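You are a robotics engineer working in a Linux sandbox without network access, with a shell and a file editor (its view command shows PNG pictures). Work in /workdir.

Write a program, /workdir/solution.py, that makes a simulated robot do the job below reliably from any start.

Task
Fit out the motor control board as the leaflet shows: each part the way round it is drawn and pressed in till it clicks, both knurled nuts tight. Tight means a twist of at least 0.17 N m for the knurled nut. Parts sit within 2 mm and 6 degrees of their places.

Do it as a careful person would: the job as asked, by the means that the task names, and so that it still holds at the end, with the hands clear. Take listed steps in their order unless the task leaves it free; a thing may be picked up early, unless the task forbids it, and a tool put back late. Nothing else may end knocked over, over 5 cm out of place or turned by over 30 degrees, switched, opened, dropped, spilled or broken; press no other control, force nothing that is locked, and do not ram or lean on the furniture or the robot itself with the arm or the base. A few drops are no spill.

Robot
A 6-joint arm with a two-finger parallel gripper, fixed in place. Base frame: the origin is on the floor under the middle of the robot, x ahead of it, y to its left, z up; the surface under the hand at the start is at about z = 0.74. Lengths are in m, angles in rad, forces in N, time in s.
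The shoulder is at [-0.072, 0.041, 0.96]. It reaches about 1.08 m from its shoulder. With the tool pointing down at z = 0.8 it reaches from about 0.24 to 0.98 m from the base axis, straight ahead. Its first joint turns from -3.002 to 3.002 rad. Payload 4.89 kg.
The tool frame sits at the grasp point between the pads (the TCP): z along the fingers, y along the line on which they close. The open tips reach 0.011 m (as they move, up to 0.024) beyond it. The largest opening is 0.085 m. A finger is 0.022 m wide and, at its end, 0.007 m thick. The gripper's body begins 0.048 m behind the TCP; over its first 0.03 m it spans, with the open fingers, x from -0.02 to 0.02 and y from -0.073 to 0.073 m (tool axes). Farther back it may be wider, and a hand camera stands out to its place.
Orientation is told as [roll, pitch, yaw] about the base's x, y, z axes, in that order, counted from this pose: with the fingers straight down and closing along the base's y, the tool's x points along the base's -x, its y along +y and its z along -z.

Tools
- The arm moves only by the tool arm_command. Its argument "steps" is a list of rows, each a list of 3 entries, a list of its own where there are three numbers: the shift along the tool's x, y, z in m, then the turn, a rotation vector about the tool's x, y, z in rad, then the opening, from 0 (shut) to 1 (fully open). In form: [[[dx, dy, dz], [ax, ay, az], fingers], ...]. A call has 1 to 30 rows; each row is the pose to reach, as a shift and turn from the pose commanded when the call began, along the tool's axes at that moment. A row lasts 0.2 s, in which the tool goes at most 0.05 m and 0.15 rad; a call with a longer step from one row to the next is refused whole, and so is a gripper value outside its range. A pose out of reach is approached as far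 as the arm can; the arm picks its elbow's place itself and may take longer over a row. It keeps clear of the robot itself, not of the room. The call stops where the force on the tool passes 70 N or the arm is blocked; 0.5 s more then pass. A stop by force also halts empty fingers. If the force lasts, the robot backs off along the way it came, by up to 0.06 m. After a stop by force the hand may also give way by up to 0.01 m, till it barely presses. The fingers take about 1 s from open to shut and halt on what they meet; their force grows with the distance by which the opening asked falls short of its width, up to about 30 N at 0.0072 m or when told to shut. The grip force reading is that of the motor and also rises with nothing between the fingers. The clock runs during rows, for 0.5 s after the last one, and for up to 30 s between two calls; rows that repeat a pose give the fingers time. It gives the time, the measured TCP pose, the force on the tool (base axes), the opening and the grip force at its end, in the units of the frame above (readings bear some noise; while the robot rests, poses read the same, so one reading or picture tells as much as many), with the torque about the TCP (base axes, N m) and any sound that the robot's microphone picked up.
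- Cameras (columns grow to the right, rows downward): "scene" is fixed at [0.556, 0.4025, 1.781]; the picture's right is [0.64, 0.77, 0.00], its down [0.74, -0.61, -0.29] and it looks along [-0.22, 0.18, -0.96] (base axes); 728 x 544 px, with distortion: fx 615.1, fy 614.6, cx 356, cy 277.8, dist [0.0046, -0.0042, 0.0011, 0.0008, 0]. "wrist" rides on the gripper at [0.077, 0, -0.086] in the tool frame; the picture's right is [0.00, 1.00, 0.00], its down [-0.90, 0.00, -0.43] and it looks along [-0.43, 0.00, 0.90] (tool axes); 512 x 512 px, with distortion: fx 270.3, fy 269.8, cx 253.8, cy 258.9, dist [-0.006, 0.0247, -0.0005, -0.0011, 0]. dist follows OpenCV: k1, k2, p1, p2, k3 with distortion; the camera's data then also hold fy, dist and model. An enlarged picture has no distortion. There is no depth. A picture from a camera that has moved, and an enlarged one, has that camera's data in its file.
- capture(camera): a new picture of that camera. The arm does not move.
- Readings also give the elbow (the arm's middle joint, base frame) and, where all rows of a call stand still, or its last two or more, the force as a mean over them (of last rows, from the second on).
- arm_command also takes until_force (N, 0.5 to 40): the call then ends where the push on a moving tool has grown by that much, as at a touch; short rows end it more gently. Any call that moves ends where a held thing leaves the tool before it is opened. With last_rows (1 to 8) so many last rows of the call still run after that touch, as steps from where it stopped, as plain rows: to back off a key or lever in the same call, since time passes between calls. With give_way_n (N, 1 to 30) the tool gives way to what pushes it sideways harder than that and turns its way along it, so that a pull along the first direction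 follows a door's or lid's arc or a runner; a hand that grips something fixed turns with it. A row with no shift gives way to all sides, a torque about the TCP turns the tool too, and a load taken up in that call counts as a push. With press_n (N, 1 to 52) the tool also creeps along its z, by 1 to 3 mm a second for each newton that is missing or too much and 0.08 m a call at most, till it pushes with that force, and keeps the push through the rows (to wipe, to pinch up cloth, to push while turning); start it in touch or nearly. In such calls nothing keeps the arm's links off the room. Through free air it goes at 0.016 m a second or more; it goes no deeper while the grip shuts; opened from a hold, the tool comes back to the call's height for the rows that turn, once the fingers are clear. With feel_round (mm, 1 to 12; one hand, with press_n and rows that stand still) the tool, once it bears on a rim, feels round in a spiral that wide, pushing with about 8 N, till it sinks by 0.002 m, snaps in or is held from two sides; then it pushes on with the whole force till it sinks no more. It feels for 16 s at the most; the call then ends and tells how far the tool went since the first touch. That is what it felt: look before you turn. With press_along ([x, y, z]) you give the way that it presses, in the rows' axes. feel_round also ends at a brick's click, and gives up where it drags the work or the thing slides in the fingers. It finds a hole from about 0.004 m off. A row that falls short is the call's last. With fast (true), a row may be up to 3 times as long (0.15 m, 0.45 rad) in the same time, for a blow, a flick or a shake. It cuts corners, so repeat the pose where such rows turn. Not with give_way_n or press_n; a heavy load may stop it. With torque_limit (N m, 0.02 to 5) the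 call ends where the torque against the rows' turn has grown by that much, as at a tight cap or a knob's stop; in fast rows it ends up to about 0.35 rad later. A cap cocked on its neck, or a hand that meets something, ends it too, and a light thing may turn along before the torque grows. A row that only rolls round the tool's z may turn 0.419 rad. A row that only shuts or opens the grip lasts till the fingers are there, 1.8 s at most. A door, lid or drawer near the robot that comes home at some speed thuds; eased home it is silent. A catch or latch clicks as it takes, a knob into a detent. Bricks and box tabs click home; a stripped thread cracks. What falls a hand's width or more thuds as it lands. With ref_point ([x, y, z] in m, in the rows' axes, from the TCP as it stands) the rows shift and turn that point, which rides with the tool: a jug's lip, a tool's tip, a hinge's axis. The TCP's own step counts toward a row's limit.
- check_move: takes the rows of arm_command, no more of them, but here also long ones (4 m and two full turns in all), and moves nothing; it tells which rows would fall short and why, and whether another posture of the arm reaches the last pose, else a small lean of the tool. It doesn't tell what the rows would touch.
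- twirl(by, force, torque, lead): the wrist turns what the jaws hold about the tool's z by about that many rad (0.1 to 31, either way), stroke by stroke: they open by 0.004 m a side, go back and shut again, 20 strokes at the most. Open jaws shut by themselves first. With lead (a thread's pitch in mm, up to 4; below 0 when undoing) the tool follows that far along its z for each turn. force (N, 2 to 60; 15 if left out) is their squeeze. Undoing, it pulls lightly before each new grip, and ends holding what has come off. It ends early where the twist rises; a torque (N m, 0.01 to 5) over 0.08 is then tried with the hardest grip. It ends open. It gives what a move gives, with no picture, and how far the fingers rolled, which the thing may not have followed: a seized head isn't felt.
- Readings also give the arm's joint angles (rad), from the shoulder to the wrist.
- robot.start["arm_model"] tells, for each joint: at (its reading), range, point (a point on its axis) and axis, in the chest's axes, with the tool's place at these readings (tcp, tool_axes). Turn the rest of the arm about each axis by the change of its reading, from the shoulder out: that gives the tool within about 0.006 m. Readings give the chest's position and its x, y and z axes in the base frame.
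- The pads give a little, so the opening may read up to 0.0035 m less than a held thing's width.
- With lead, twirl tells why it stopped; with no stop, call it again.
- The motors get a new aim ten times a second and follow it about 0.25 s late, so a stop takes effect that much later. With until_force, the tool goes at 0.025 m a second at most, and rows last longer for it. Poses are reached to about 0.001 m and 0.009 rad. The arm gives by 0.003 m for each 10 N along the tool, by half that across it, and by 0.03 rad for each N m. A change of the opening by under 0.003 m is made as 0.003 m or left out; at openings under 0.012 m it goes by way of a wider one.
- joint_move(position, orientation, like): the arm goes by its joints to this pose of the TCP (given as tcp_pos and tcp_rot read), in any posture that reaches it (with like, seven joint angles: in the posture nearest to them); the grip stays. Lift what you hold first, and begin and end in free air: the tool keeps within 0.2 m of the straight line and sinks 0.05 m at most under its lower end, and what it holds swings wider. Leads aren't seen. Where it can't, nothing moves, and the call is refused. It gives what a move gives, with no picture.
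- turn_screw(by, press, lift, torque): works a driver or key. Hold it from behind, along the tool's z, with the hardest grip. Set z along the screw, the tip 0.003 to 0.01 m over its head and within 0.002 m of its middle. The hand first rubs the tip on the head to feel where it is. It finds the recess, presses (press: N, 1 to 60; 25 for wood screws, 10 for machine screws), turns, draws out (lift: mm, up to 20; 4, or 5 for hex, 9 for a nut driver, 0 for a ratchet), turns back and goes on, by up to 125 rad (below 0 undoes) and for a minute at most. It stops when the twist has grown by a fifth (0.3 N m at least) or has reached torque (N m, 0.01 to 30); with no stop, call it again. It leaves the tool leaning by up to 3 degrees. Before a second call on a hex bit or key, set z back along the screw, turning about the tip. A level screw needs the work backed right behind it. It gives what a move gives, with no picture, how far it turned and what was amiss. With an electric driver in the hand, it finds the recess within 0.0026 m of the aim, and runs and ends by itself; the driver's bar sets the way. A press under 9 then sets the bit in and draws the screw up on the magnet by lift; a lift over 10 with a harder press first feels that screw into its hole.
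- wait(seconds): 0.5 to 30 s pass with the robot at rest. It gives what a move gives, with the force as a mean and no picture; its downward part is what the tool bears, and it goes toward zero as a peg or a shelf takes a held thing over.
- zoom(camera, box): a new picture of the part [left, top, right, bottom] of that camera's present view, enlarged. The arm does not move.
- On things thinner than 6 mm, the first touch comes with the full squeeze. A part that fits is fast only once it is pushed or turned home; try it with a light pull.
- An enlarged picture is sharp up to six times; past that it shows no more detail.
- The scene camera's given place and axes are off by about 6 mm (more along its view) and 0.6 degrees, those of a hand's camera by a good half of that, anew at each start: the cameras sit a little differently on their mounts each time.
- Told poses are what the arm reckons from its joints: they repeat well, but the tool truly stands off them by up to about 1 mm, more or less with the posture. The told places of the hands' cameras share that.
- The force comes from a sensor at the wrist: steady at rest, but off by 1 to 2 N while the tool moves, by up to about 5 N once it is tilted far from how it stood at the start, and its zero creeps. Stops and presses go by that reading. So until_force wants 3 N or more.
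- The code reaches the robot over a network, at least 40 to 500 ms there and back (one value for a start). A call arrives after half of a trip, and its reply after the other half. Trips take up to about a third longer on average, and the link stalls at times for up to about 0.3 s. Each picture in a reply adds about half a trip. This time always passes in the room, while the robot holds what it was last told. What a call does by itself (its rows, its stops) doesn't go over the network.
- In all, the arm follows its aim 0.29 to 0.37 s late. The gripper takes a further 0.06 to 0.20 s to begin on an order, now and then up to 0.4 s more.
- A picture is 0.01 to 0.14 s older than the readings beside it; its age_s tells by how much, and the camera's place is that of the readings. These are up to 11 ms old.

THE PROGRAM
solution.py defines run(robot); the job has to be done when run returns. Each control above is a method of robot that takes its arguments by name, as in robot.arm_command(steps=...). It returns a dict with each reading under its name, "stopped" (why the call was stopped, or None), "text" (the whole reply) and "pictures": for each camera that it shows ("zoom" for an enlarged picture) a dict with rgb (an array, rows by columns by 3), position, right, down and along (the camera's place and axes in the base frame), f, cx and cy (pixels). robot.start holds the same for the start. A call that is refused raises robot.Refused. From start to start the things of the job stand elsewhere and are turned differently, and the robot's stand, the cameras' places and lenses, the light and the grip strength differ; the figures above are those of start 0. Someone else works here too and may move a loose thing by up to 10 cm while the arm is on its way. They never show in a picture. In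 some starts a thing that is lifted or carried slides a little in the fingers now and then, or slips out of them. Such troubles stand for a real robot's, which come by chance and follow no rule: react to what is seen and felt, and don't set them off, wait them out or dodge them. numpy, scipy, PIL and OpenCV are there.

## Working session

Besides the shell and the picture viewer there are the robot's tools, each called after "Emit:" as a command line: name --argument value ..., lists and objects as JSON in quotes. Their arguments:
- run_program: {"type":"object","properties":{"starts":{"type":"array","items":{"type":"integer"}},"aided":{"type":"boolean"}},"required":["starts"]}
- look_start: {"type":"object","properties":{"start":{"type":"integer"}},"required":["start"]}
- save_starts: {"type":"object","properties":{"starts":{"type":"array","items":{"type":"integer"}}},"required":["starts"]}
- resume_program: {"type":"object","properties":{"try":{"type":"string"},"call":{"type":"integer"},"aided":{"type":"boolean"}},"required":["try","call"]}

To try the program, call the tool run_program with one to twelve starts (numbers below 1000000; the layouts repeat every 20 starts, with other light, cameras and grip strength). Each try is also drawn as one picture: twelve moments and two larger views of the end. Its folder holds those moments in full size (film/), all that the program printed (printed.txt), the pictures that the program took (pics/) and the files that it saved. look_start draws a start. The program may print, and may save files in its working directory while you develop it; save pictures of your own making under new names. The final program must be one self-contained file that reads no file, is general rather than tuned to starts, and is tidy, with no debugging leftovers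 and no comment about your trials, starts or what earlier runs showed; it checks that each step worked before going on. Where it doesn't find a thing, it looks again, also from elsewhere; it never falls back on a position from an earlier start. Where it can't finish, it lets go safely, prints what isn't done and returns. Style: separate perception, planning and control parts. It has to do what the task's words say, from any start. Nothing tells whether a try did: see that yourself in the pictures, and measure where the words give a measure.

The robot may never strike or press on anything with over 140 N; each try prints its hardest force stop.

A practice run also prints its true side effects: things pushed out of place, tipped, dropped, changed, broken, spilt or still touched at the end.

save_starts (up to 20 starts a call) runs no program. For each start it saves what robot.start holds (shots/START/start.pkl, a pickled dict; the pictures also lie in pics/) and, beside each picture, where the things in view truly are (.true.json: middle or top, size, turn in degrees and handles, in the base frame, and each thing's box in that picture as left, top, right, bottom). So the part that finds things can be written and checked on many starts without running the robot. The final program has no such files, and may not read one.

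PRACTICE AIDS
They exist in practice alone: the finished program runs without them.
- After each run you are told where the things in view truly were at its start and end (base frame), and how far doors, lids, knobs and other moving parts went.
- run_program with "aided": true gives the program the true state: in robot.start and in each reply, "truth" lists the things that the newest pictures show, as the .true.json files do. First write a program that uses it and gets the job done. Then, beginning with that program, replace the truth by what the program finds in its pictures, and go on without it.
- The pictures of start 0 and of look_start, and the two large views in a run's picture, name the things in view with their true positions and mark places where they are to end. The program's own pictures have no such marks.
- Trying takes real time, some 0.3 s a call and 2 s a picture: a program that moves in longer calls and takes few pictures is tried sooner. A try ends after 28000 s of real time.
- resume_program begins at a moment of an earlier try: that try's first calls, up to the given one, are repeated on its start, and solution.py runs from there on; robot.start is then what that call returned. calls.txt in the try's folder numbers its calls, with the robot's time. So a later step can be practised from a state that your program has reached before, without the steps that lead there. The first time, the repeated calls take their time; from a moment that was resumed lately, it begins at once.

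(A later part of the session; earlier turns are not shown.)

View /tmp/a.png

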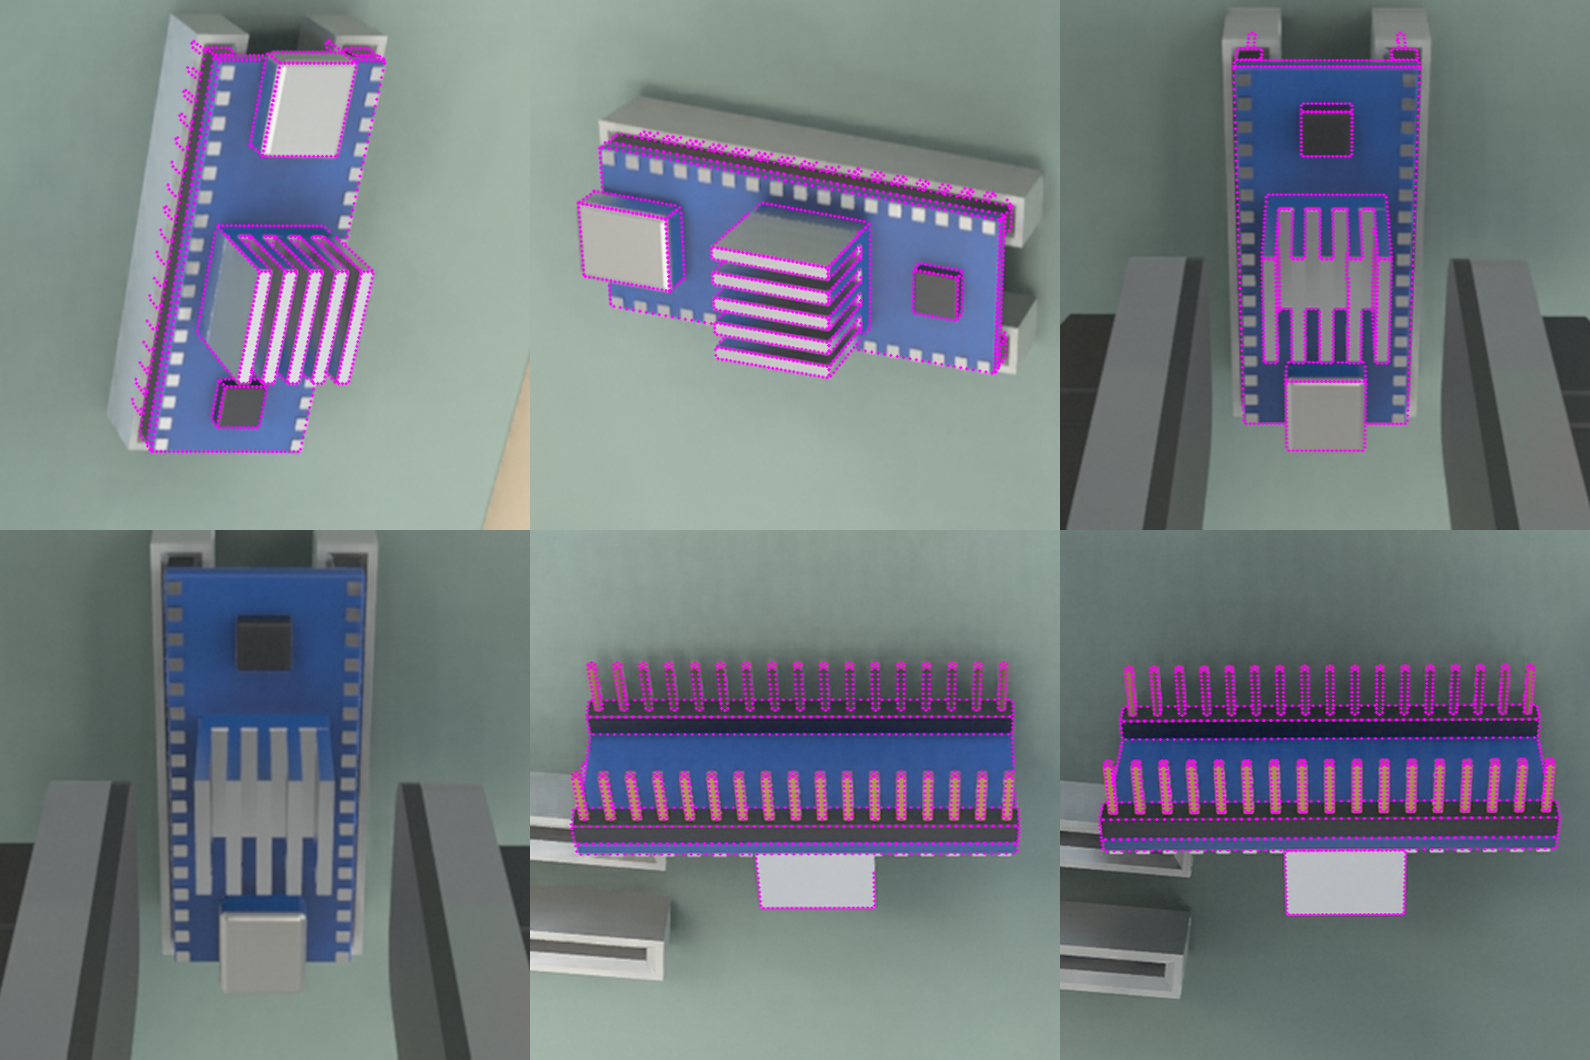

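```bash
cd /workdir/dev; wc -l $(for f in $(cat base.txt); do echo $f.py; done); cat p0_head.py p1_shapes.py p2_models.py
```

```text
    83 p0_head.py
    88 p1_shapes.py
   250 p2_models.py
    74 p3_colour.py
   268 p3_fit.py
    42 p4_cal.py
   129 p4_search.py
    55 p4_held.py
   173 p4_map.py
   277 p5_space.py
   274 p6_grasp.py
   162 p7_arm.py
   173 p8_survey.py
   307 p9_hand.py
   105 pa_job.py
  2460 total
"""Fit out the motor control board as its leaflet shows.

The file has five parts: geometry helpers, shape models, perception, planning and control.
Lengths are in metres, except in the model tables, which are in millimetres.
"""
import itertools
from contextlib import suppress
from dataclasses import dataclass, field
from functools import cache, cached_property

import cv2
import numpy as np
from scipy import ndimage
from scipy.optimize import least_squares
from scipy.spatial.transform import Rotation

MM = 1e-3
DEG = np.pi / 180
EX, EY, EZ = np.eye(3)
DOWN = np.diag([-1.0, 1.0, -1.0])
TABLE_HEIGHT = 0.74


# ======================================================================================
# Geometry helpers. A pose is a 4 x 4 matrix.
# ======================================================================================

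def unit(v):
    v = np.asarray(v, float)
    return v / np.maximum(np.linalg.norm(v, axis=-1, keepdims=True), 1e-12)


def rot(vector):
    return cv2.Rodrigues(np.asarray(vector, float).reshape(3, 1))[0]


def rotvec(R):
    return Rotation.from_matrix(R).as_rotvec()


def pose(R=None, p=(0, 0, 0)):
    T = np.eye(4)
    if R is not None:
        T[:3, :3] = R
    T[:3, 3] = p
    return T


def inv(T):
    return pose(T[:3, :3].T, -T[:3, :3].T @ T[:3, 3])


def apply(T, points):
    return np.asarray(points) @ T[:3, :3].T + T[:3, 3]


def shifted(T, by):
    return pose(T[:3, :3], T[:3, 3] + by)


def flat_pose(p, yaw):
    return pose(rot(EZ * yaw), p)


def yaw_of(T):
    return np.arctan2(T[1, 0], T[0, 0])


def angle_between(A, B):
    return np.arccos(np.clip((np.sum(A[:3, :3] * B[:3, :3]) - 1) / 2, -1, 1))


def distance_between(A, B):
    return np.linalg.norm(A[:3, 3] - B[:3, 3])


def turn_onto(a, b):
    """The smallest rotation that takes direction a onto direction b."""
    axis = np.cross(a, b)
    if np.linalg.norm(axis) < 1e-9:
        axis = np.cross(a, EX if abs(a[0]) < 0.9 else EY)
    return rot(unit(axis) * np.arccos(np.clip(unit(a) @ unit(b), -1, 1)))


# ======================================================================================
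# Shape models. Every shape is a list of flat four-cornered faces with a material each.
# ======================================================================================

(WOOD, MAT, WHITE, BLACK, GREEN, ORANGE, PURPLE, BLUE, NAVY, RED, YELLOW, GOLD, METAL,
 PCB, CLOTH, PAD, SKY, CARD, SILVER, MIRROR) = range(20)


@dataclass
class Solid:
    faces: list
    bounds: np.ndarray = None


def prism(outline, z0, z1, material, bevel=0.0, taper=0.0):
    """A convex outline (anticlockwise) drawn out from z0 to z1; taper draws its foot in."""
    outline = np.asarray(outline, float)
    n = len(outline)
    top = np.c_[outline, np.full(n, z1)]
    foot = np.c_[outline - taper * np.sign(outline - outline.mean(0)), np.full(n, z0)]
    quads = [(foot[i], foot[(i + 1) % n], top[(i + 1) % n], top[i]) for i in range(n)]
    for i in range(n // 2 - 1):
        strip = [i, i + 1, n - 2 - i, n - 1 - i]
        quads += [top[strip], foot[strip[::-1]]]
    return Solid([(np.array(q), material, bevel) for q in quads], np.array([[*outline.min(0), z0], top.max(0)]))


def rectangle(x, y, lx, ly):
    return np.array([x, y]) + np.array([[-1, -1], [1, -1], [1, 1], [-1, 1]]) * [lx / 2, ly / 2]


def rounded(x, y, lx, ly, radius, steps=3):
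    turns = [np.linspace(k + 2, k + 3, steps + 1) * np.pi / 2 for k in range(4)]
    centres = rectangle(x, y, lx - 2 * radius, ly - 2 * radius)
    return np.vstack([c + radius * np.c_[np.cos(a), np.sin(a)] for c, a in zip(centres, turns)])


def circle(x, y, diameter, n=16):
    a = np.arange(n) * 2 * np.pi / n
    return np.c_[x + diameter / 2 * np.cos(a), y + diameter / 2 * np.sin(a)]


def block(x, y, lx, ly, z0, z1, material, bevel=0.0, taper=0.0):
    return prism(rectangle(x, y, lx, ly), z0, z1, material, bevel, taper)


def decal(outline, z, material):
    """A flat patch of colour on a face that looks up."""
    faces = prism(outline, z, z + 0.06, material).faces
    return Solid(faces[len(outline)::2])


def tube(outer, inner, z0, z1, material, chamfer=None, lining=None):
    """A wall between two outlines with as many corners; chamfer is (the mouth's outline, depth)."""
    mouth, depth = chamfer or (inner, 0.0)
    rings = [(outer, z0), (outer, z1), (mouth, z1), (inner, z1 - depth), (inner, z0), (outer, z0)]
    rings = [np.c_[o, np.full(len(o), z)] for o, z in rings]
    faces = []
    for k, (a, b) in enumerate(zip(rings, rings[1:])):
        if k != 2 or chamfer:
            kind = lining if k == 3 and lining is not None else material
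            faces += [(np.array([a[i - 1], a[i], b[i], b[i - 1]]), kind, 0.0) for i in range(len(a))]
    return Solid(faces, np.array([rings[0].min(0), rings[1].max(0)]))


def socket(x, y, lx, ly, z0, z1, material, wall=1.8, rim=0.8):
    slot = rectangle(x, y, lx - 2 * wall, ly - 2 * wall)
    mouth = rectangle(x, y, lx - 2 * rim, ly - 2 * rim)
    return tube(rectangle(x, y, lx, ly), slot, z0, z1, material, (mouth, 1.5))


class Shape:
    """The faces of some solids as arrays, in metres."""

    def __init__(self, solids):
        faces = [face for solid in solids for face in solid.faces]
        self.quads = np.array([face[0] for face in faces]) * MM
        self.material = np.array([face[1] for face in faces])
        self.bevel = np.array([face[2] for face in faces]) * MM
        q = self.quads
        self.normal = unit(np.cross(q[:, 2] - q[:, 0], q[:, 3] - q[:, 1]))
        self.boxes = np.reshape([s.bounds for s in solids if s.bounds is not None], (-1, 2, 3)) * MM
        self.corners = np.unique(q.reshape(-1, 3), axis=0)
        self.low, self.high = self.corners.min(0), self.corners.max(0)
        self.middle = (self.low + self.high) / 2
        self.radius = np.linalg.norm(self.corners - self.middle, axis=1).max()
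        self.area = np.mean((self.high - self.low) * np.roll(self.high - self.low, 1))


def unbounded(solid):
    return Solid(solid.faces)


def unseen(solid):
    return Solid([], solid.bounds)


def pin_row(count, span, y):
    pins = [unbounded(block(x, y, 0.64, 0.64, -6, 0, GOLD)) for x in np.linspace(-span / 2, span / 2, count)]
    return pins + [unseen(block(0, y, span + 0.64, 0.64, -6, 0, GOLD))]


def plug_in_card(count, rows, length, width, colour, sink_colour):
    """Two pin headers under a small circuit board that carries a heat sink."""
    solids = [block(0, 0, length, width, 2.5, 4.1, colour, 0.2), unseen(block(1.5, 0, 12, 12, 4.1, 15.9, sink_colour)),
              unbounded(block(1.5, 0, 12, 12, 4.1, 6.9, sink_colour))]
    solids += [unbounded(block(1.5, (i - 2) * 2.68, 12, 1.28, 6.9, 15.9, sink_colour)) for i in range(5)]
    for y in (-rows / 2, rows / 2):
        solids += [block(0, y, length, 2.5, 0, 2.5, BLACK)] + pin_row(count, length - 2.4, y)
    return solids


def driver_solids():
    return plug_in_card(8, 12.7, 20.25, 15.25, PURPLE, BLUE) + [block(-7.6, 0, 4.8, 8, 4.1, 8.45, WHITE, 0.4)]


def processor_solids():
    return plug_in_card(17, 15.2, 43.75, 17.9, NAVY, METAL) + [
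        block(-17.9, 0, 9.7, 8.4, 4.1, 7.8, METAL, 0.7), block(15.4, 0, 4.9, 4.9, 4.1, 5.9, BLACK)]


def terminal_solids():
    solids = [block(0, 0, 21, 12.9, 0, 15, GREEN, 0.5), block(0, 4.26, 20.9, 4.35, 15, 19, ORANGE, 0.5),
              block(0, 0, 18, 6.4, -5.75, 0, GREEN), block(0, 0, 18, 6.4, -7, -5.75, GREEN, taper=0.7)]
    return solids + [decal(circle((i - 1.5) * 5, -1.9, 3.5, 8), 15, METAL) for i in range(4)]


def radio_solids():
    return pin_row(8, 17.8, 0) + [block(0, 0, 21.9, 2.4, 0, 3, BLACK), block(0, 1.93, 21.9, 1.62, 3, 29.9, RED, 0.2),
                                  block(0, -0.7, 16, 3.64, 5.8, 21.9, METAL, 0.4)]


def relay_solids():
    blades = [block(x, y, 6.2, 0.8, -7.4, 0, GOLD) for x in (-5, 5) for y in (-8, 8)]
    return blades + [block(0, 0, 25.9, 25.8, 0, 23.8, BLACK, 0.8), decal(rectangle(0, -8.5, 22.3, 5.2), 23.8, WHITE)]


def fuse_solids(colour):
    blades = [block(x, 0, 5.3, 0.7, -6.5, 0, METAL) for x in (-4.6, 4.6)]
    return blades + [block(0, 0, 18.9, 4.5, 0, 11, colour, 0.4), block(0, 0, 18.9, 5.6, 11, 13, colour, 0.4)]


def bridge_solids():
    solids = [prism(rounded(0, 0, 41.4, 41.4, 3), 0, 4, ORANGE), prism(rounded(0, 0, 40.2, 40.2, 2.8), 4, 16, BLACK)]
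    around = (np.arange(16) + 8.5) * np.pi / 8
    for side in (-1, 1):
        end = rounded(side * 70, 0, 16, 18, 7)
        inboard = side * end[:, 0] < 70
        end[inboard] = rounded(side * 70, 0, 16, 18, 0.05)[inboard]
        hole = np.c_[side * 70 + 3.6 * np.cos(around), 3.6 * np.sin(around)]
        solids += [block(side * 41.35, 0, 41.3, 18, 0, 4, ORANGE), tube(end, hole, 0, 4, ORANGE)]
    return solids


def nut_solids():
    solids = [tube(circle(0, 0, d, 24), circle(0, 0, 7.5, 24), *z, MIRROR) for d, z in ((24.1, (4, 14)), (13.4, (0, 4)))]
    return [Solid([(q, m if np.ptp(q[:, 2]) else SILVER, bevel) for q, m, bevel in s.faces], s.bounds) for s in solids]


PCB_TOP, SOCKET_HEIGHT, MAT_TOP = 14.0, 8.7, 8.0
SEAT, SHOULDER, POST_TOP = PCB_TOP + SOCKET_HEIGHT, PCB_TOP + 32.2, PCB_TOP + 50
COLUMNS = (-68, -36, -4, 28)
POSTS = ((-90, 6), (50, 6))
FUSE_PADS = ((YELLOW, -8), (SKY, 19), (RED, 46))
FUSE_HOLDERS, RADIO_HOLDER = ((-79.5, -68), (-22, -68), (35.5, -68)), (55, 67)


def sockets(x, y, length, width, rows, z, material, turned=False):
    """One socket, or two that lie the given distance apart."""
    places = [(x + d, y, width, length) if turned else (x, y + d, length, width) for d in {-rows / 2, rows / 2}]
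    return [socket(*place, z, z + SOCKET_HEIGHT, material, 1.86, 0.86) for place in places]


def board_solids():
    z = PCB_TOP
    solids = [prism(rounded(0, 0, 210, 140, 7), 0, 8, BLACK), block(0, 0, 196, 124, z - 1.6, z, PCB)]
    solids += sockets(-56, -38, 46.7, 5.1, 15.2, z, BLACK) + sockets(8, -38, 23.1, 5.1, 0, z, BLACK)
    solids += sockets(72, -41, 20.45, 5.1, 16, z, BLACK)
    marks = [(-84, -38, 3.7, 8.1, WHITE), (8, -46, 16.2, 4.2, WHITE), (72, -58.5, 24.2, 4.2, WHITE)]
    for x in COLUMNS:
        solids += sockets(x, 6, 23.1, 5.1, 12.7, z, BLACK) + sockets(x, 44, 22.3, 10.7, 0, z, GREEN)
        marks += [(x - 14.7, 6, 3.7, 8.1, WHITE), (x, 53.5, 21.1, 3, ORANGE)]
    for colour, y in FUSE_PADS:
        solids += sockets(78, y, 18.6, 5.1, 0, z, BLACK)
        marks.append((78, y, 26.1, 14.2, colour))
    solids += [decal(rectangle(*mark[:4]), z, mark[4]) for mark in marks]
    for post in POSTS:
        solids += [prism(circle(*post, 9, 12), z, SHOULDER, GOLD), prism(circle(*post, 6, 12), SHOULDER, POST_TOP, METAL)]
    solids += [prism(circle(x, y, 4.7, 8), z, z + 1, METAL) for x in (-93, 93) for y in (-57, 57)]
    return solids + [prism(circle(x, -54, 8, 12), z, z + 10.6, BLACK) for x in (28, 40)]


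def mat_solids():
    return [block(0, 0, 240, 220, 0, MAT_TOP, MAT), decal(rectangle(0, -103, 90, 9), MAT_TOP, WHITE)]


def left_mat_solids():
    solids = mat_solids() + sockets(-45, 68.4, 46.7, 5.1, 15.2, MAT_TOP, WHITE)
    for i in range(4):
        solids += sockets(56 * i - 84, 4.4, 22.3, 10.7, 0, MAT_TOP, WHITE, i == 2)
        solids += sockets(56 * i - 84, -62, 23.1, 5.1, 12.7, MAT_TOP, WHITE, i == 1)
    return solids + sockets(*RADIO_HOLDER, 23.1, 5.1, 0, MAT_TOP, WHITE)


def right_mat_solids():
    solids = mat_solids() + sockets(-78, -5, 20.45, 5.1, 16, MAT_TOP, WHITE, True)
    for place in FUSE_HOLDERS:
        solids += sockets(*place, 18.6, 5.1, 0, MAT_TOP, WHITE)
    return solids + [block(x, 66, 6, 24, MAT_TOP, MAT_TOP + 7, WHITE) for x in (-45, 45)]


def leaflet_solids():
    """A card folded like a tent; its front foot runs along x through the origin."""
    def at(x, up, side):
        return x, 138 + side * 138 * (1 - up), 265 * up

    xs, ups = np.linspace(-210, 210, 7), np.linspace(0, 1, 6)
    quads = [[at(a, c, -1), at(b, c, -1), at(b, d, -1), at(a, d, -1)]
             for a, b in zip(xs, xs[1:]) for c, d in zip(ups, ups[1:])]
    quads += [[at(210 * s, c, -s), at(210 * s, c, s), at(210 * s, d, s), at(210 * s, d, -s)]
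              for s in (-1, 1) for c, d in zip(ups, 0.999 * ups[1:])]
    return [Solid([(np.array(quad), CARD, 0.0) for quad in quads])]


def finger_tip(gap):
    """How far the finger tips reach beyond the TCP at this opening."""
    return np.sqrt(0.0575 ** 2 - (gap / 2 - 0.0057) ** 2) - 0.0333


@cache
def pads_shape(gap):
    """The two finger pads as they look, in the tool's frame."""
    middle = finger_tip(gap) / MM - 18.2
    outline = rounded(0, middle, 22, 37.4, 4.7)
    outline[:8] = rounded(0, middle, 22, 37.4, 0.05)[:8]
    solids = []
    for side in (-1, 1):
        for near, far, material in ((0, 1.55, BLACK), (1.55, 6.6, PAD)):
            layer = prism(outline, *sorted(side * (gap / MM / 2 + d) for d in (near, far)), material)
            solids.append(Solid([(q[:, [0, 2, 1]] * [1, -1, 1], m, bevel) for q, m, bevel in layer.faces]))
    return Shape(solids)


@dataclass
class Grip:
    """A block of a part (mm) that the jaws can squeeze along one of the part's axes, covering the least area at least."""
    axis: int
    low: tuple
    high: tuple
    cost: float = 0.0
    spin: float = 0.0
    least: float = 6.0


@dataclass(eq=False)
class Kind:
    """rests: the ways in which it can be set down, as (direction of down, turns left till upright).

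    twins: turns after which it is the same again. disguises: turns about its core after which it only
    looks much the same. lean: how far the hand may lean while fitting it. telltale: colours that give it away.
    """
    name: str
    shape: Shape
    telltale: tuple = ()
    grips: tuple = ()
    rests: tuple = (((0, 0, -1), 0),)
    twins: tuple = (np.eye(4),)
    lean: float = 25 * DEG
    core: tuple = (0, 0, 0)
    disguises: tuple = (rot(EZ * np.pi),)


def all_round(low, high, top=None):
    return Grip(0, low, high), Grip(1, low, high), Grip(2, (*low[:2], top[0]), (*high[:2], top[1]), 3)


def card_kind(name, solids, telltale, length, width):
    side = np.arctan2(width / 2 - 6, 11.8)
    grips = (Grip(1, (-4.5, -6, 4.1), (7.5, 6, 15.9)), Grip(0, (-4.5, -6, 4.1), (7.5, 6, 15.9), 0.6),
             Grip(0, (length[0], -width / 2, 1), (length[1], width / 2, 4.1), 0.3),
             Grip(1, (length[0], -width / 2, 0), (length[1], width / 2, 4.1), 0.8),
             Grip(2, (-4.5, -6, -6), (7.5, 6, 15.9), 3))
    rests = (((0, 0, -1), 0), *(((0, s * np.cos(side), np.sin(side)), 1) for s in (-1, 1)))
    return Kind(name, Shape(solids), telltale, grips, rests)


HALF_TURN = (np.eye(4), pose(rot(EZ * np.pi)))
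CUBE_TURNS = [A @ B @ C for A in (np.eye(3), rot(EZ * np.pi / 2)) for B in (np.roll(np.eye(3), k, 0) for k in range(3))
              for C in (np.eye(3), rot(EX * np.pi), rot(EY * np.pi), rot(EZ * np.pi))]
BLOCK_RESTS = (((0, 0, -1), 0), ((0, -1, 0), 1), ((0, 1, 0), 1), ((-1, 0, 0), 1), ((1, 0, 0), 1))

DRIVER = card_kind("motor driver", driver_solids(), (PURPLE, BLUE), (-10.15, 10.15), 15.3)
PROCESSOR = card_kind("processor card", processor_solids(), (NAVY,), (-22.75, 21.9), 17.9)
TERMINAL = Kind("terminal block", Shape(terminal_solids()), (GREEN,),
                all_round((-10.5, -6.5, 0), (10.5, 6.5, 15), (-7, 19)), BLOCK_RESTS, core=EZ * 7.5 * MM, disguises=CUBE_TURNS[1:4])
RELAY = Kind("relay", Shape(relay_solids()), (BLACK,), all_round((-13, -13, 0), (13, 13, 24), (-7.5, 24)), BLOCK_RESTS,
             core=EZ * 11.9 * MM, disguises=CUBE_TURNS[1:])
RADIO = Kind("radio card", Shape(radio_solids()), (RED,),
             (Grip(1, (-8, -2.5, 5.8), (8, 2.7, 22)), Grip(0, (-11, 1, 3), (11, 2.7, 30), 1),
              Grip(0, (-11, -1.2, 0), (11, 1.2, 3), 2), Grip(0, (-8, -2.5, 5.8), (8, 1.1, 22), 2, least=2)),
             (((0, -1, -0.15), 1), ((0, 1, 0), 1)), lean=60 * DEG)
FUSES = [Kind(f"{name} fuse", Shape(fuse_solids(colour)), (colour,),
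              (Grip(0, (-9.45, -2.3, 0), (9.45, 2.3, 13)), Grip(1, (-9.45, -2.85, 7), (9.45, 2.85, 13), 0.3),
               Grip(1, (-7.2, -0.35, -6.5), (7.2, 0.35, 0), 2), Grip(2, (-7.2, -0.6, -6.5), (7.2, 0.6, 13), 3)),
              (((0, -1, -0.05), 1), ((0, 1, -0.05), 1)), HALF_TURN, 60 * DEG,
              EZ * 6.5 * MM, (rot(EX * np.pi),))
         for name, (colour, _) in zip(("yellow", "blue", "red"), FUSE_PADS)]
BRIDGE = Kind("fan bridge", Shape(bridge_solids()), (ORANGE, BLACK),
              (Grip(1, (-17, -20, 4), (17, 20, 16)), Grip(0, (-20, -17, 4), (20, 17, 16), 0.5)),
              BLOCK_RESTS[:3], HALF_TURN, disguises=())
NUT = Kind("knurled nut", Shape(nut_solids()), (SILVER,),
           tuple(Grip(1, (-3, -12, 4), (3, 12, 14), spin=a * DEG) for a in range(0, 180, 30)),
           (BLOCK_RESTS[0], *BLOCK_RESTS[3:]), tuple(pose(rot(EZ * a * DEG)) for a in range(0, 360, 45)), lean=1 * DEG,
           core=EZ * 9 * MM, disguises=(rot(EX * np.pi),))
BOARD = Kind("board", Shape(board_solids()), (PCB, BLACK))
MATS = [Kind(f"{side} mat", Shape(solids), (MAT,), disguises=[rot(EZ * k * np.pi / 2) for k in (1, 2, 3)])
        for side, solids in (("left", left_mat_solids()), ("right", right_mat_solids()))]
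LEAFLET = Kind("leaflet", Shape(leaflet_solids()), disguises=())
LEAFLET_FOOT = Shape([decal(rectangle(0, 0, 520, 56), 0, WOOD), decal(rectangle(0, 20, 420, 40), 1, CARD)])

# The leaflet's steps in their order: each part with its place on the board. The models above
# are built the way round in which the leaflet draws them.
STEPS = [[(kind, pose(p=np.array(place) * MM)) for kind, place in step] for step in (
    [(DRIVER, (x, 6, SEAT)) for x in COLUMNS],
    [(TERMINAL, (x, 44, SEAT)) for x in COLUMNS],
    [(RADIO, (8, -38, SEAT)), (PROCESSOR, (-56, -38, SEAT))],
    [(kind, (78, y, SEAT)) for kind, (_, y) in zip(FUSES, FUSE_PADS)] + [(RELAY, (72, -41, SEAT))],
    [(BRIDGE, (-20, 6, SHOULDER))],
    [(NUT, (*post, SHOULDER + 4)) for post in POSTS])]
PLACES = [place for step in STEPS for place in step]
PART_KINDS = list(dict.fromkeys(kind for kind, _ in PLACES))

# The holders on the mats in which a thin part can be stood for a new grip, as (holder, mat, place on the mat).
HOLDERS = {kind: [(Kind("holder", Shape(sockets(0, 0, length, 5.1, 0, -SOCKET_HEIGHT, WHITE))), mat,
                   pose(p=np.array([*place, MAT_TOP + SOCKET_HEIGHT]) * MM)) for place in places]
           for kinds, length, mat, places in (([RADIO], 23.1, MATS[0], [RADIO_HOLDER]), (FUSES, 18.6, MATS[1], FUSE_HOLDERS))
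           for kind in kinds}
```

```bash
cd /workdir/dev; cat p3_colour.py p3_fit.py p4_cal.py
```

```text
# ======================================================================================
# Perception: colours, cameras, and fitting the models to pictures.
# ======================================================================================

# How each material looks from shade to glare, once the picture is balanced on the table's wood.
PALETTE = {
    WOOD: ((95, 85, 68), (136, 121, 96), (161, 143, 114), (184, 165, 133)),
    MAT: ((62, 74, 67), (89, 105, 96), (108, 126, 116), (126, 146, 133)),
    WHITE: ((58, 60, 57), (92, 93, 88), (149, 150, 144), (175, 176, 170), (208, 209, 203)),
    BLACK: ((10, 17, 14), (16, 16, 16), (25, 25, 26), (38, 34, 29), (40, 41, 42), (60, 61, 62)),
    GREEN: ((7, 39, 15), (21, 58, 31), (42, 97, 56), (50, 120, 66), (67, 145, 86), (80, 145, 95)),
    ORANGE: ((96, 55, 27), (152, 83, 30), (160, 108, 72), (180, 107, 58), (198, 110, 48)),
    PURPLE: ((48, 33, 55), (59, 31, 73), (93, 46, 117), (99, 66, 117), (109, 62, 132)),
    BLUE: ((7, 21, 46), (33, 53, 76), (20, 50, 95), (35, 80, 141), (52, 112, 185), (71, 139, 212)),
    NAVY: ((19, 37, 76), (22, 33, 57), (30, 50, 100), (42, 65, 119), (63, 76, 114)),
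    RED: ((83, 35, 31), (100, 18, 16), (146, 24, 22), (163, 49, 49), (179, 86, 83)),
    YELLOW: ((99, 86, 27), (162, 137, 11), (189, 174, 91), (193, 165, 43), (200, 185, 57)),
    GOLD: ((30, 32, 14), (55, 50, 18), (80, 56, 22), (110, 88, 35), (147, 120, 55), (210, 185, 110)),
    METAL: ((40, 40, 37), (72, 78, 73), (105, 92, 80), (111, 114, 114), (150, 151, 150), (190, 192, 190),
            (240, 240, 238)),
    PCB: ((8, 42, 24), (14, 65, 39), (38, 93, 63), (48, 89, 65), (68, 100, 79), (100, 122, 105), (173, 184, 169)),
    CLOTH: ((16, 45, 45), (22, 70, 72), (40, 94, 95), (54, 102, 104)),
    PAD: ((28, 28, 27), (62, 62, 57), (86, 88, 88)),
    SKY: ((32, 73, 142), (36, 48, 79), (55, 97, 175), (87, 115, 179), (140, 155, 190)),
    CARD: ((91, 93, 90), (130, 132, 128), (168, 170, 165)),
    SILVER: ((125, 127, 130), (150, 156, 164), (175, 173, 172), (205, 205, 203), (245, 245, 243)),
    MIRROR: ((60, 72, 65), (85, 100, 92), (110, 122, 116), (92, 84, 72), (130, 120, 104), (150, 150, 150)),
}
CHROMA_BINS, LIGHT_BINS = 65, 14


def colour_cell(rgb):
    """The number of a colour's cell in a grid of red to green, blue to green and brightness."""
    r, g, b = np.moveaxis(np.log(np.maximum(rgb, 0) + 12), -1, 0)
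    i, j = (np.clip(np.arcsinh(4 * (c - g)) * 12 + 32.5, 0, CHROMA_BINS - 1).astype(np.int32) for c in (r, b))
    return (i * CHROMA_BINS + j) * LIGHT_BINS + np.clip(((r + g + b) / 3 - 2.5) * 4.4, 0, LIGHT_BINS - 1).astype(np.int32)


def colour_table():
    """For each cell and material, how likely the material is to show that colour."""
    chroma = np.sinh((np.arange(CHROMA_BINS) - 32) / 12) / 4
    light = (np.arange(LIGHT_BINS) + 0.5) / 4.4 + 2.5
    red, blue, light = (a.ravel() for a in np.meshgrid(chroma, chroma, light, indexing="ij"))
    table = np.zeros((len(red), len(PALETTE)), np.float32)
    for material, colours in PALETTE.items():
        for r, g, b in np.log(np.array(colours) + 12.0):
            level, saturation = (r + g + b) / 3, np.hypot(r - g, b - g)
            width = 0.015 + 1.5 / np.exp(level) + (0 if material in (WOOD, MAT) else 0.01 + 0.1 * saturation)
            far = ((red - r + g) ** 2 + (blue - b + g) ** 2) / width ** 2 + ((light - level) / 0.25) ** 2
            table[:, material] += (1 + far / 6) ** -4.5 / width ** 2 / len(colours)
    return table + 0.003


LIKELIHOOD = colour_table()
ANY_COLOUR = LIKELIHOOD[:, :SILVER].mean(1)
SHARE = LIKELIHOOD / (LIKELIHOOD + ANY_COLOUR[:, None])


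def material_share(colours, material):
    """From 0 to 1: how well the colours go with the material."""
    return SHARE[colour_cell(colours), material]


def balance(pictures):
    """Channel gains that give the table's wood, the commonest colour in the pictures, its usual look."""
    colours = np.concatenate([cv2.blur(rgb, (3, 3))[::3, ::3].reshape(-1, 3) for rgb in pictures]).astype(float)
    colours = colours[(colours.min(1) > 35) & (colours.max(1) < 250)]
    chroma = np.log(colours[:, ::2] / colours[:, 1:2])
    counts, reds, blues = np.histogram2d(*chroma.T, bins=40, range=((0.0, 0.32), (-0.45, -0.1)))
    i, j = np.unravel_index(ndimage.gaussian_filter(counts, 1.5).argmax(), counts.shape)
    wood = np.median(colours[np.hypot(*(chroma - [reds[i], blues[j]]).T) < 0.04], 0)
    return (np.array([164, 146, 116]) / wood).astype(np.float32)

class View:
    """A picture without distortion and the pose of the camera that took it.

    hand and known list (shape, pose) of the robot's hand and of the things that are expected in it.
    """

    def __init__(self, rgb, camera, f, cx, cy, hand=(), known=()):
        self.rgb, self.camera = rgb, camera
        self.f, self.centre = f, np.array([cx, cy], float)
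        self.eye = camera[:3, 3]
        self.size = np.array(rgb.shape[1::-1])
        self.hand, self.known = list(hand), list(known)
        self._crops = {}

    def amid(self, known):
        return View(self.rgb, self.camera, self.f, *self.centre, self.hand, known)

    def to_camera(self, points):
        return (np.asarray(points) - self.eye) @ self.camera[:3, :3]

    def project(self, points):
        c = self.to_camera(points)
        return c[..., :2] / np.maximum(c[..., 2:], 1e-3) * self.f + self.centre

    def ray(self, pixels):
        xy = (np.asarray(pixels, float) - self.centre) / self.f
        return unit(np.concatenate([xy, np.ones_like(xy[..., :1])], -1) @ self.camera[:3, :3].T)

    def on_plane(self, pixels, z):
        ray = self.ray(pixels)
        return self.eye + ray * (z - self.eye[2]) / ray[..., 2:]

    def shows(self, points, margin=0):
        uv = self.project(points)
        return np.all((uv >= margin) & (uv <= self.size - 1 - margin), -1) & (self.to_camera(points)[..., 2] > 0.02)

    def sample(self, uv):
        uv = np.asarray(uv, np.float32)
        return cv2.remap(self.rgb, uv[..., 0], uv[..., 1], cv2.INTER_LINEAR, borderMode=cv2.BORDER_REPLICATE)

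    def around(self, point, radius, pixel):
        """The part round a point, with pixels no finer than the given length there."""
        for (centre, size, fineness), crop in self._crops.items():
            if fineness == pixel and np.linalg.norm(point - centre) + radius <= size:
                return crop
        radius += 3 * MM
        scale = self.f / max(self.to_camera(point)[2], 0.02)
        middle = self.project(point)
        reach = radius * scale * np.sqrt(1 + np.minimum(((middle - self.centre) / self.f) ** 2, 2))
        low = np.clip(np.floor(middle - reach), 0, self.size - 8).astype(int)
        high = np.clip(np.ceil(middle + reach), low + 8, self.size).astype(int)
        rgb = self.rgb[low[1]:high[1], low[0]:high[0]]
        k = min(1.0, max(1 / (pixel * scale), 4 / min(rgb.shape[:2])))
        if k < 1:
            rgb = cv2.resize(rgb, None, fx=k, fy=k, interpolation=cv2.INTER_AREA)
        crop = View(rgb, self.camera, self.f * k, *((self.centre - low + 0.5) * k - 0.5), self.hand, self.known)
        self._crops[tuple(point), radius, pixel] = crop
        return crop

    @cached_property
    def backdrop(self):
        """The inverse depth and the material that are expected at each pixel; the hand counts as -1."""
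        depth = np.zeros(self.rgb.shape[:2], np.float32)
        material = np.full(depth.shape, WOOD)
        for n, (shape, T) in enumerate(self.known + self.hand):
            ids = render(shape, T, self, depth)
            material[ids >= 0] = shape.material[ids[ids >= 0]] if n < len(self.known) else -1
        return np.where(material < 0, depth, depth / (1 + 2 * MM * depth)), material

    @cached_property
    def cells(self):
        return colour_cell(self.rgb)

    @cached_property
    def background(self):
        """How likely each pixel's colour is if nothing but the backdrop is there."""
        depth, material = self.backdrop
        likely = 0.25 * ANY_COLOUR[self.cells]
        blur = np.clip(0.7 * MM * self.f * np.median(depth), 1.0, 4.0)
        for m in np.unique(material):
            near = cv2.GaussianBlur((material == m).astype(np.float32), (0, 0), blur)
            likely += 0.75 * np.minimum(3 * near, 1) * LIKELIHOOD[self.cells, m if m >= 0 else BLACK]
        return likely

    def evidence(self, material, where=...):
        """The log odds for a material against the backdrop, at all pixels or at some."""
        return np.log(0.1 + 0.9 * LIKELIHOOD[self.cells[where], material] / self.background[where]).clip(None, 3)


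def render(shape, T, view, depth=None):
    """The number of the face seen at each pixel, or -1; the inverse depths are brought up to date."""
    if depth is None:
        depth = view.backdrop[0].copy()
    ids = np.full(depth.shape, -1, np.int16)
    C = inv(view.camera) @ T
    quads = apply(C, shape.quads)
    normal = shape.normal @ C[:3, :3].T
    offset = np.sum(normal * quads[:, 0], 1)
    uv = quads[..., :2] / np.maximum(quads[..., 2:], 1e-3) * view.f + view.centre
    low = np.maximum(np.ceil(uv.min(1) - 0.5), 0).astype(int)
    high = np.minimum(np.floor(uv.max(1) + 1.5), view.size).astype(int)
    drawn = np.flatnonzero((offset < -1e-5) & np.all(high > low, 1) & (quads[..., 2].min(1) > 0.005))
    plane = (normal[drawn] / offset[drawn, None]).astype(np.float32)
    outlines = np.round((uv[drawn] - low[drawn, None]) * 16).astype(np.int32)
    xs = ((np.arange(view.size[0]) - view.centre[0]) / view.f).astype(np.float32)
    ys = ((np.arange(view.size[1]) - view.centre[1]) / view.f).astype(np.float32)[:, None]
    nearest = (1 / quads[drawn, :, 2].min(1)).astype(np.float32)
    for i, (x0, y0), (x1, y1), (a, b, c), outline, limit in zip(
            drawn, low[drawn].tolist(), high[drawn].tolist(), plane, outlines, nearest):
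        w = np.minimum(a * xs[x0:x1] + (b * ys[y0:y1] + c), limit)
        inside = cv2.fillConvexPoly(np.zeros(w.shape, np.uint8), outline, 1, 8, 4).view(bool)
        patch = depth[y0:y1, x0:x1]
        inside &= w > patch
        np.copyto(patch, w, where=inside)
        ids[y0:y1, x0:x1][inside] = i
    return ids


LINE = np.arange(-7.0, 7.5)


class Edges:
    """Points on a posed shape's visible edges, and how edge-like the picture is across each."""

    def __init__(self, shape, T, view, spacing=3.0):
        self.view = view
        self.ids = render(shape, T, view)
        self._place_points(shape, T, spacing)
        if len(self.points):
            self._read_lines()

    def _place_points(self, shape, T, spacing):
        view = self.view
        faces = np.flatnonzero(np.bincount(self.ids.ravel() + 1)[1:])
        quads = apply(T, shape.quads[faces])
        start, step = quads.reshape(-1, 3), (np.roll(quads, -1, 1) - quads).reshape(-1, 3)
        length = np.linalg.norm(view.project(start + step) - view.project(start), axis=1)
        count = np.where(length > 1.5, np.clip(np.round(length / spacing), 1, 60), 0).astype(int)
        edge = np.repeat(np.arange(len(count)), count)
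        share = (np.arange(len(edge)) - np.repeat(np.cumsum(count) - count, count) + 0.5) / count[edge]
        face, along = faces[edge // 4], unit(step[edge])
        points = start[edge] + share[:, None] * step[edge]
        uv = view.project(points)
        across = unit(view.project(points + 1e-4 * along) - uv)[:, ::-1] * [-1, 1]
        own, other = (self._at(self.ids, uv + side * 1.3 * across) for side in (-1, 1))
        alike = (other >= 0) & (shape.material[other] == shape.material[face])
        alike &= np.sum(shape.normal[other] * shape.normal[face], 1) > 0.85
        keep = (own == face) & (other != face) & ~alike & view.shows(points, 3)
        keep &= (other >= 0) | (self._at(view.backdrop[0], uv + 2.5 * across) * view.to_camera(points)[:, 2] < 1.002)

        normal = shape.normal[face] @ T[:3, :3].T
        corner = normal + np.cross(along, normal)
        sight = unit(points - view.eye)
        crease = np.sum((corner - normal) * sight, 1) < -0.1
        outward = np.where(crease[:, None], corner / np.sqrt(2), unit(np.cross(sight, along)))
        points = points + shape.bevel[face, None] * (outward - corner)

        self.points, self.across = points[keep], across[keep]
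        self.inner = shape.material[face[keep]]
        self.outer = np.where(other >= 0, shape.material[other], -1)[keep]
        self.weight = (length[edge] / count[edge] / spacing).clip(0, 1)[keep] * np.where(crease & (other >= 0), 0.5, 1)[keep]

    def _at(self, image, uv):
        x, y = np.clip(np.round(uv), 0, self.view.size - 1).astype(int).T
        return image[y, x]

    def _read_lines(self):
        self.uv = self.view.project(self.points)
        steps = np.arange(LINE[0] - 2, LINE[-1] + 2.5)
        colours = self.view.sample(self.uv[:, None] + steps[:, None] * self.across[:, None])
        change = np.linalg.norm(colours[:, 3:-1] - colours[:, 1:-3], axis=2)
        change /= colours.mean((1, 2))[:, None] + 40
        fit = 0.15 + material_share(colours[:, :-4], self.inner[:, None])
        beyond = material_share(colours[:, 4:], np.where(self.outer < 0, self.inner, self.outer)[:, None])
        fit *= 0.3 + np.where(self.outer[:, None] < 0, 1 - 0.7 * beyond, beyond)
        peak = ndimage.maximum_filter1d(change, 5, axis=1)
        self.strength = fit * (change / (peak + 1e-6)) ** 3 * peak ** 2 / (peak ** 2 + 0.14 ** 2)

    def pull(self, moved, width):
        """Where each point's edge seems to lie across its line, and how far that can be trusted."""
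        w = self.strength * np.exp(-0.5 * ((LINE - moved[:, None]) / width) ** 2)
        total = w.sum(1)
        return w @ LINE / (total + 1e-9) - moved, self.weight * total / (total + 0.25)

    def slopes(self, pivot):
        """Change of each point's place across its line with a shift and a turn about the pivot."""
        c = self.view.to_camera(self.points)
        toward = np.c_[self.across, -np.sum(self.across * c[:, :2], 1) / c[:, 2]] * (self.view.f / c[:, 2:])
        toward = toward @ self.view.camera[:3, :3].T
        return np.c_[toward, np.cross(self.points - pivot, toward)]

    def support(self):
        """The share of the edges that the picture bears out."""
        if not len(self.points):
            return 0.0
        near = self.strength[:, np.abs(LINE) <= 1].max(1)
        return float(np.sum(self.weight * np.minimum(near / 0.4, 1)) / self.weight.sum())


@dataclass
class Fit:
    T: np.ndarray
    slips: np.ndarray
    information: np.ndarray = None
    score: float = 0.0
    edges: float = 0.0
    colour: float = 0.0
    shown: float = 0.0


def refine(shape, T, views, pixels, prior=None, slack=0.3 * MM, slips=None):
    """Pulls a shape's edges onto those of the views, from coarse pixels to fine ones.

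    prior is a pose and the 6 x 6 information on shifts and turns from it. Each view may
    slip a little (slack), since the arm's told poses are not exact.
    """
    T = T.copy()
    n = 6 + 3 * len(views)
    slips = np.zeros((len(views), 3)) if slips is None else slips.copy()
    damping = np.r_[[1 / (8 * MM) ** 2] * 3, [1 / 0.4 ** 2] * 3, np.zeros(n - 6)]
    H = np.eye(n)
    for pixel in pixels:
        pivot = apply(T, shape.middle)
        lines = []
        for k, view in enumerate(views):
            edges = Edges(shape, shifted(T, slips[k]), view.around(pivot, shape.radius + 9 * pixel, pixel))
            if len(edges.points) > 4:
                J = np.zeros((len(edges.points), n))
                J[:, :6] = edges.slopes(pivot)
                J[:, 6 + 3 * k:9 + 3 * k] = J[:, :3]
                lines.append((edges, J))
        base, pull = np.zeros((n, n)), np.zeros(n)
        base[6:, 6:] = np.eye(n - 6) / slack ** 2
        pull[6:] = -slips.ravel() / slack ** 2
        if prior is not None:
            base[:6, :6] = prior[1]
            pull[:6] = prior[1] @ np.r_[apply(prior[0], shape.middle) - pivot, rotvec(prior[0][:3, :3] @ T[:3, :3].T)]
        x = np.zeros(n)
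        for width in (3.0, 3.0, 2.0, 2.0, 1.3, 1.3):
            H, g = base + np.diag(damping), pull - base @ x
            for edges, J in lines:
                offset, weight = edges.pull(J @ x, width)
                weight = weight * 60 / (60 + weight.sum()) * 2
                H += (J * weight[:, None]).T @ J
                g += J.T @ (weight * offset) * (1 + 0.8 / width ** 2)
            x += np.linalg.solve(H, g)
        turn = rot(x[3:6])
        T = pose(turn @ T[:3, :3], pivot + x[:3] + turn @ (T[:3, 3] - pivot))
        slips += x[6:].reshape(-1, 3)
    return Fit(T, slips, np.linalg.inv(np.linalg.inv(H)[:6, :6]))


def appraise(shape, fit, views, pixel):
    """Fills in how well the views bear out a fit: by its edges, by its colours, and both as a score."""
    rows = []
    for view, slip in zip(views, fit.slips):
        middle = apply(fit.T, shape.middle)
        crop = view.around(middle, shape.radius + 9 * pixel, pixel)
        edges = Edges(shape, shifted(fit.T, slip), crop)
        drawn = edges.ids >= 0
        area = (crop.to_camera(middle)[2] / crop.f) ** 2 / shape.area
        odds = crop.evidence(shape.material[edges.ids[drawn]], drawn).sum()
        rows.append((drawn.sum() * area, odds * area, edges.support() * drawn.sum() * area))
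    shown, odds, support = np.mean(rows, 0)
    fit.shown, fit.colour, fit.edges = shown, odds / (shown + 1e-3), support / (shown + 1e-3)
    fit.score = odds + 4 * fit.edges
    return fit


def stiffness(shift, turn, frame=np.eye(4)):
    """Information of a pose that is known to these standard deviations along and about a frame's axes."""
    axes = np.kron(np.eye(2), frame[:3, :3])
    return axes / np.r_[np.broadcast_to(shift, 3), np.broadcast_to(turn, 3)] ** 2 @ axes.T


def calibrate(mount, board, board_views, pad_views, gap):
    """The hand camera's true mount and the board's true pose.

    The views carry the told camera poses. The board, seen from several sides, shows how the camera is
    turned; the finger pads show where it sits.
    """
    seen = []
    for view in board_views:
        fit = refine(BOARD.shape, board, [view], np.array([3, 2, 1.5, 1, 0.6, 0.5, 0.3, 0.2]) * MM, slack=1e-6)
        seen.append((view.camera @ inv(mount), inv(view.camera) @ fit.T))
    pads, middle = pads_shape(gap), finger_tip(gap) * EZ - 18 * MM * EZ

    def unpack(x):
        return mount @ pose(rot(x[3:6]), x[:3]), pose(rot(x[9:]) @ board[:3, :3], board[:3, 3] + x[6:9])

    def misfit(x):
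        camera, placed = unpack(x)
        terms = [x[:3] / (5 * MM), x[3:6] / 0.008, placed[2, :2] / 0.001]
        for tool, relative in seen:
            error = inv(placed) @ tool @ camera @ relative
            terms += [error[:3, 3] / (0.5 * MM), rotvec(error[:3, :3]) / 0.002]
        if anchor is not None:
            terms.append((apply(camera, anchor) - middle) / (0.1 * MM))
        return np.concatenate(terms)

    x, anchor = np.zeros(12), None
    for _ in range(3):
        x = least_squares(misfit, x, x_scale=1e-3, loss="soft_l1", f_scale=2).x
        camera, placed = unpack(x)
        views = [View(v.rgb, camera, v.f, *v.centre) for v in pad_views]
        fit = refine(pads, np.eye(4), views, np.array([1, 0.6, 0.4, 0.25, 0.15, 0.12]) * MM,
                     (np.eye(4), stiffness(10 * MM, 0.001)), slack=1e-6)
        anchor = apply(inv(camera) @ fit.T, middle)
    return camera, placed
```

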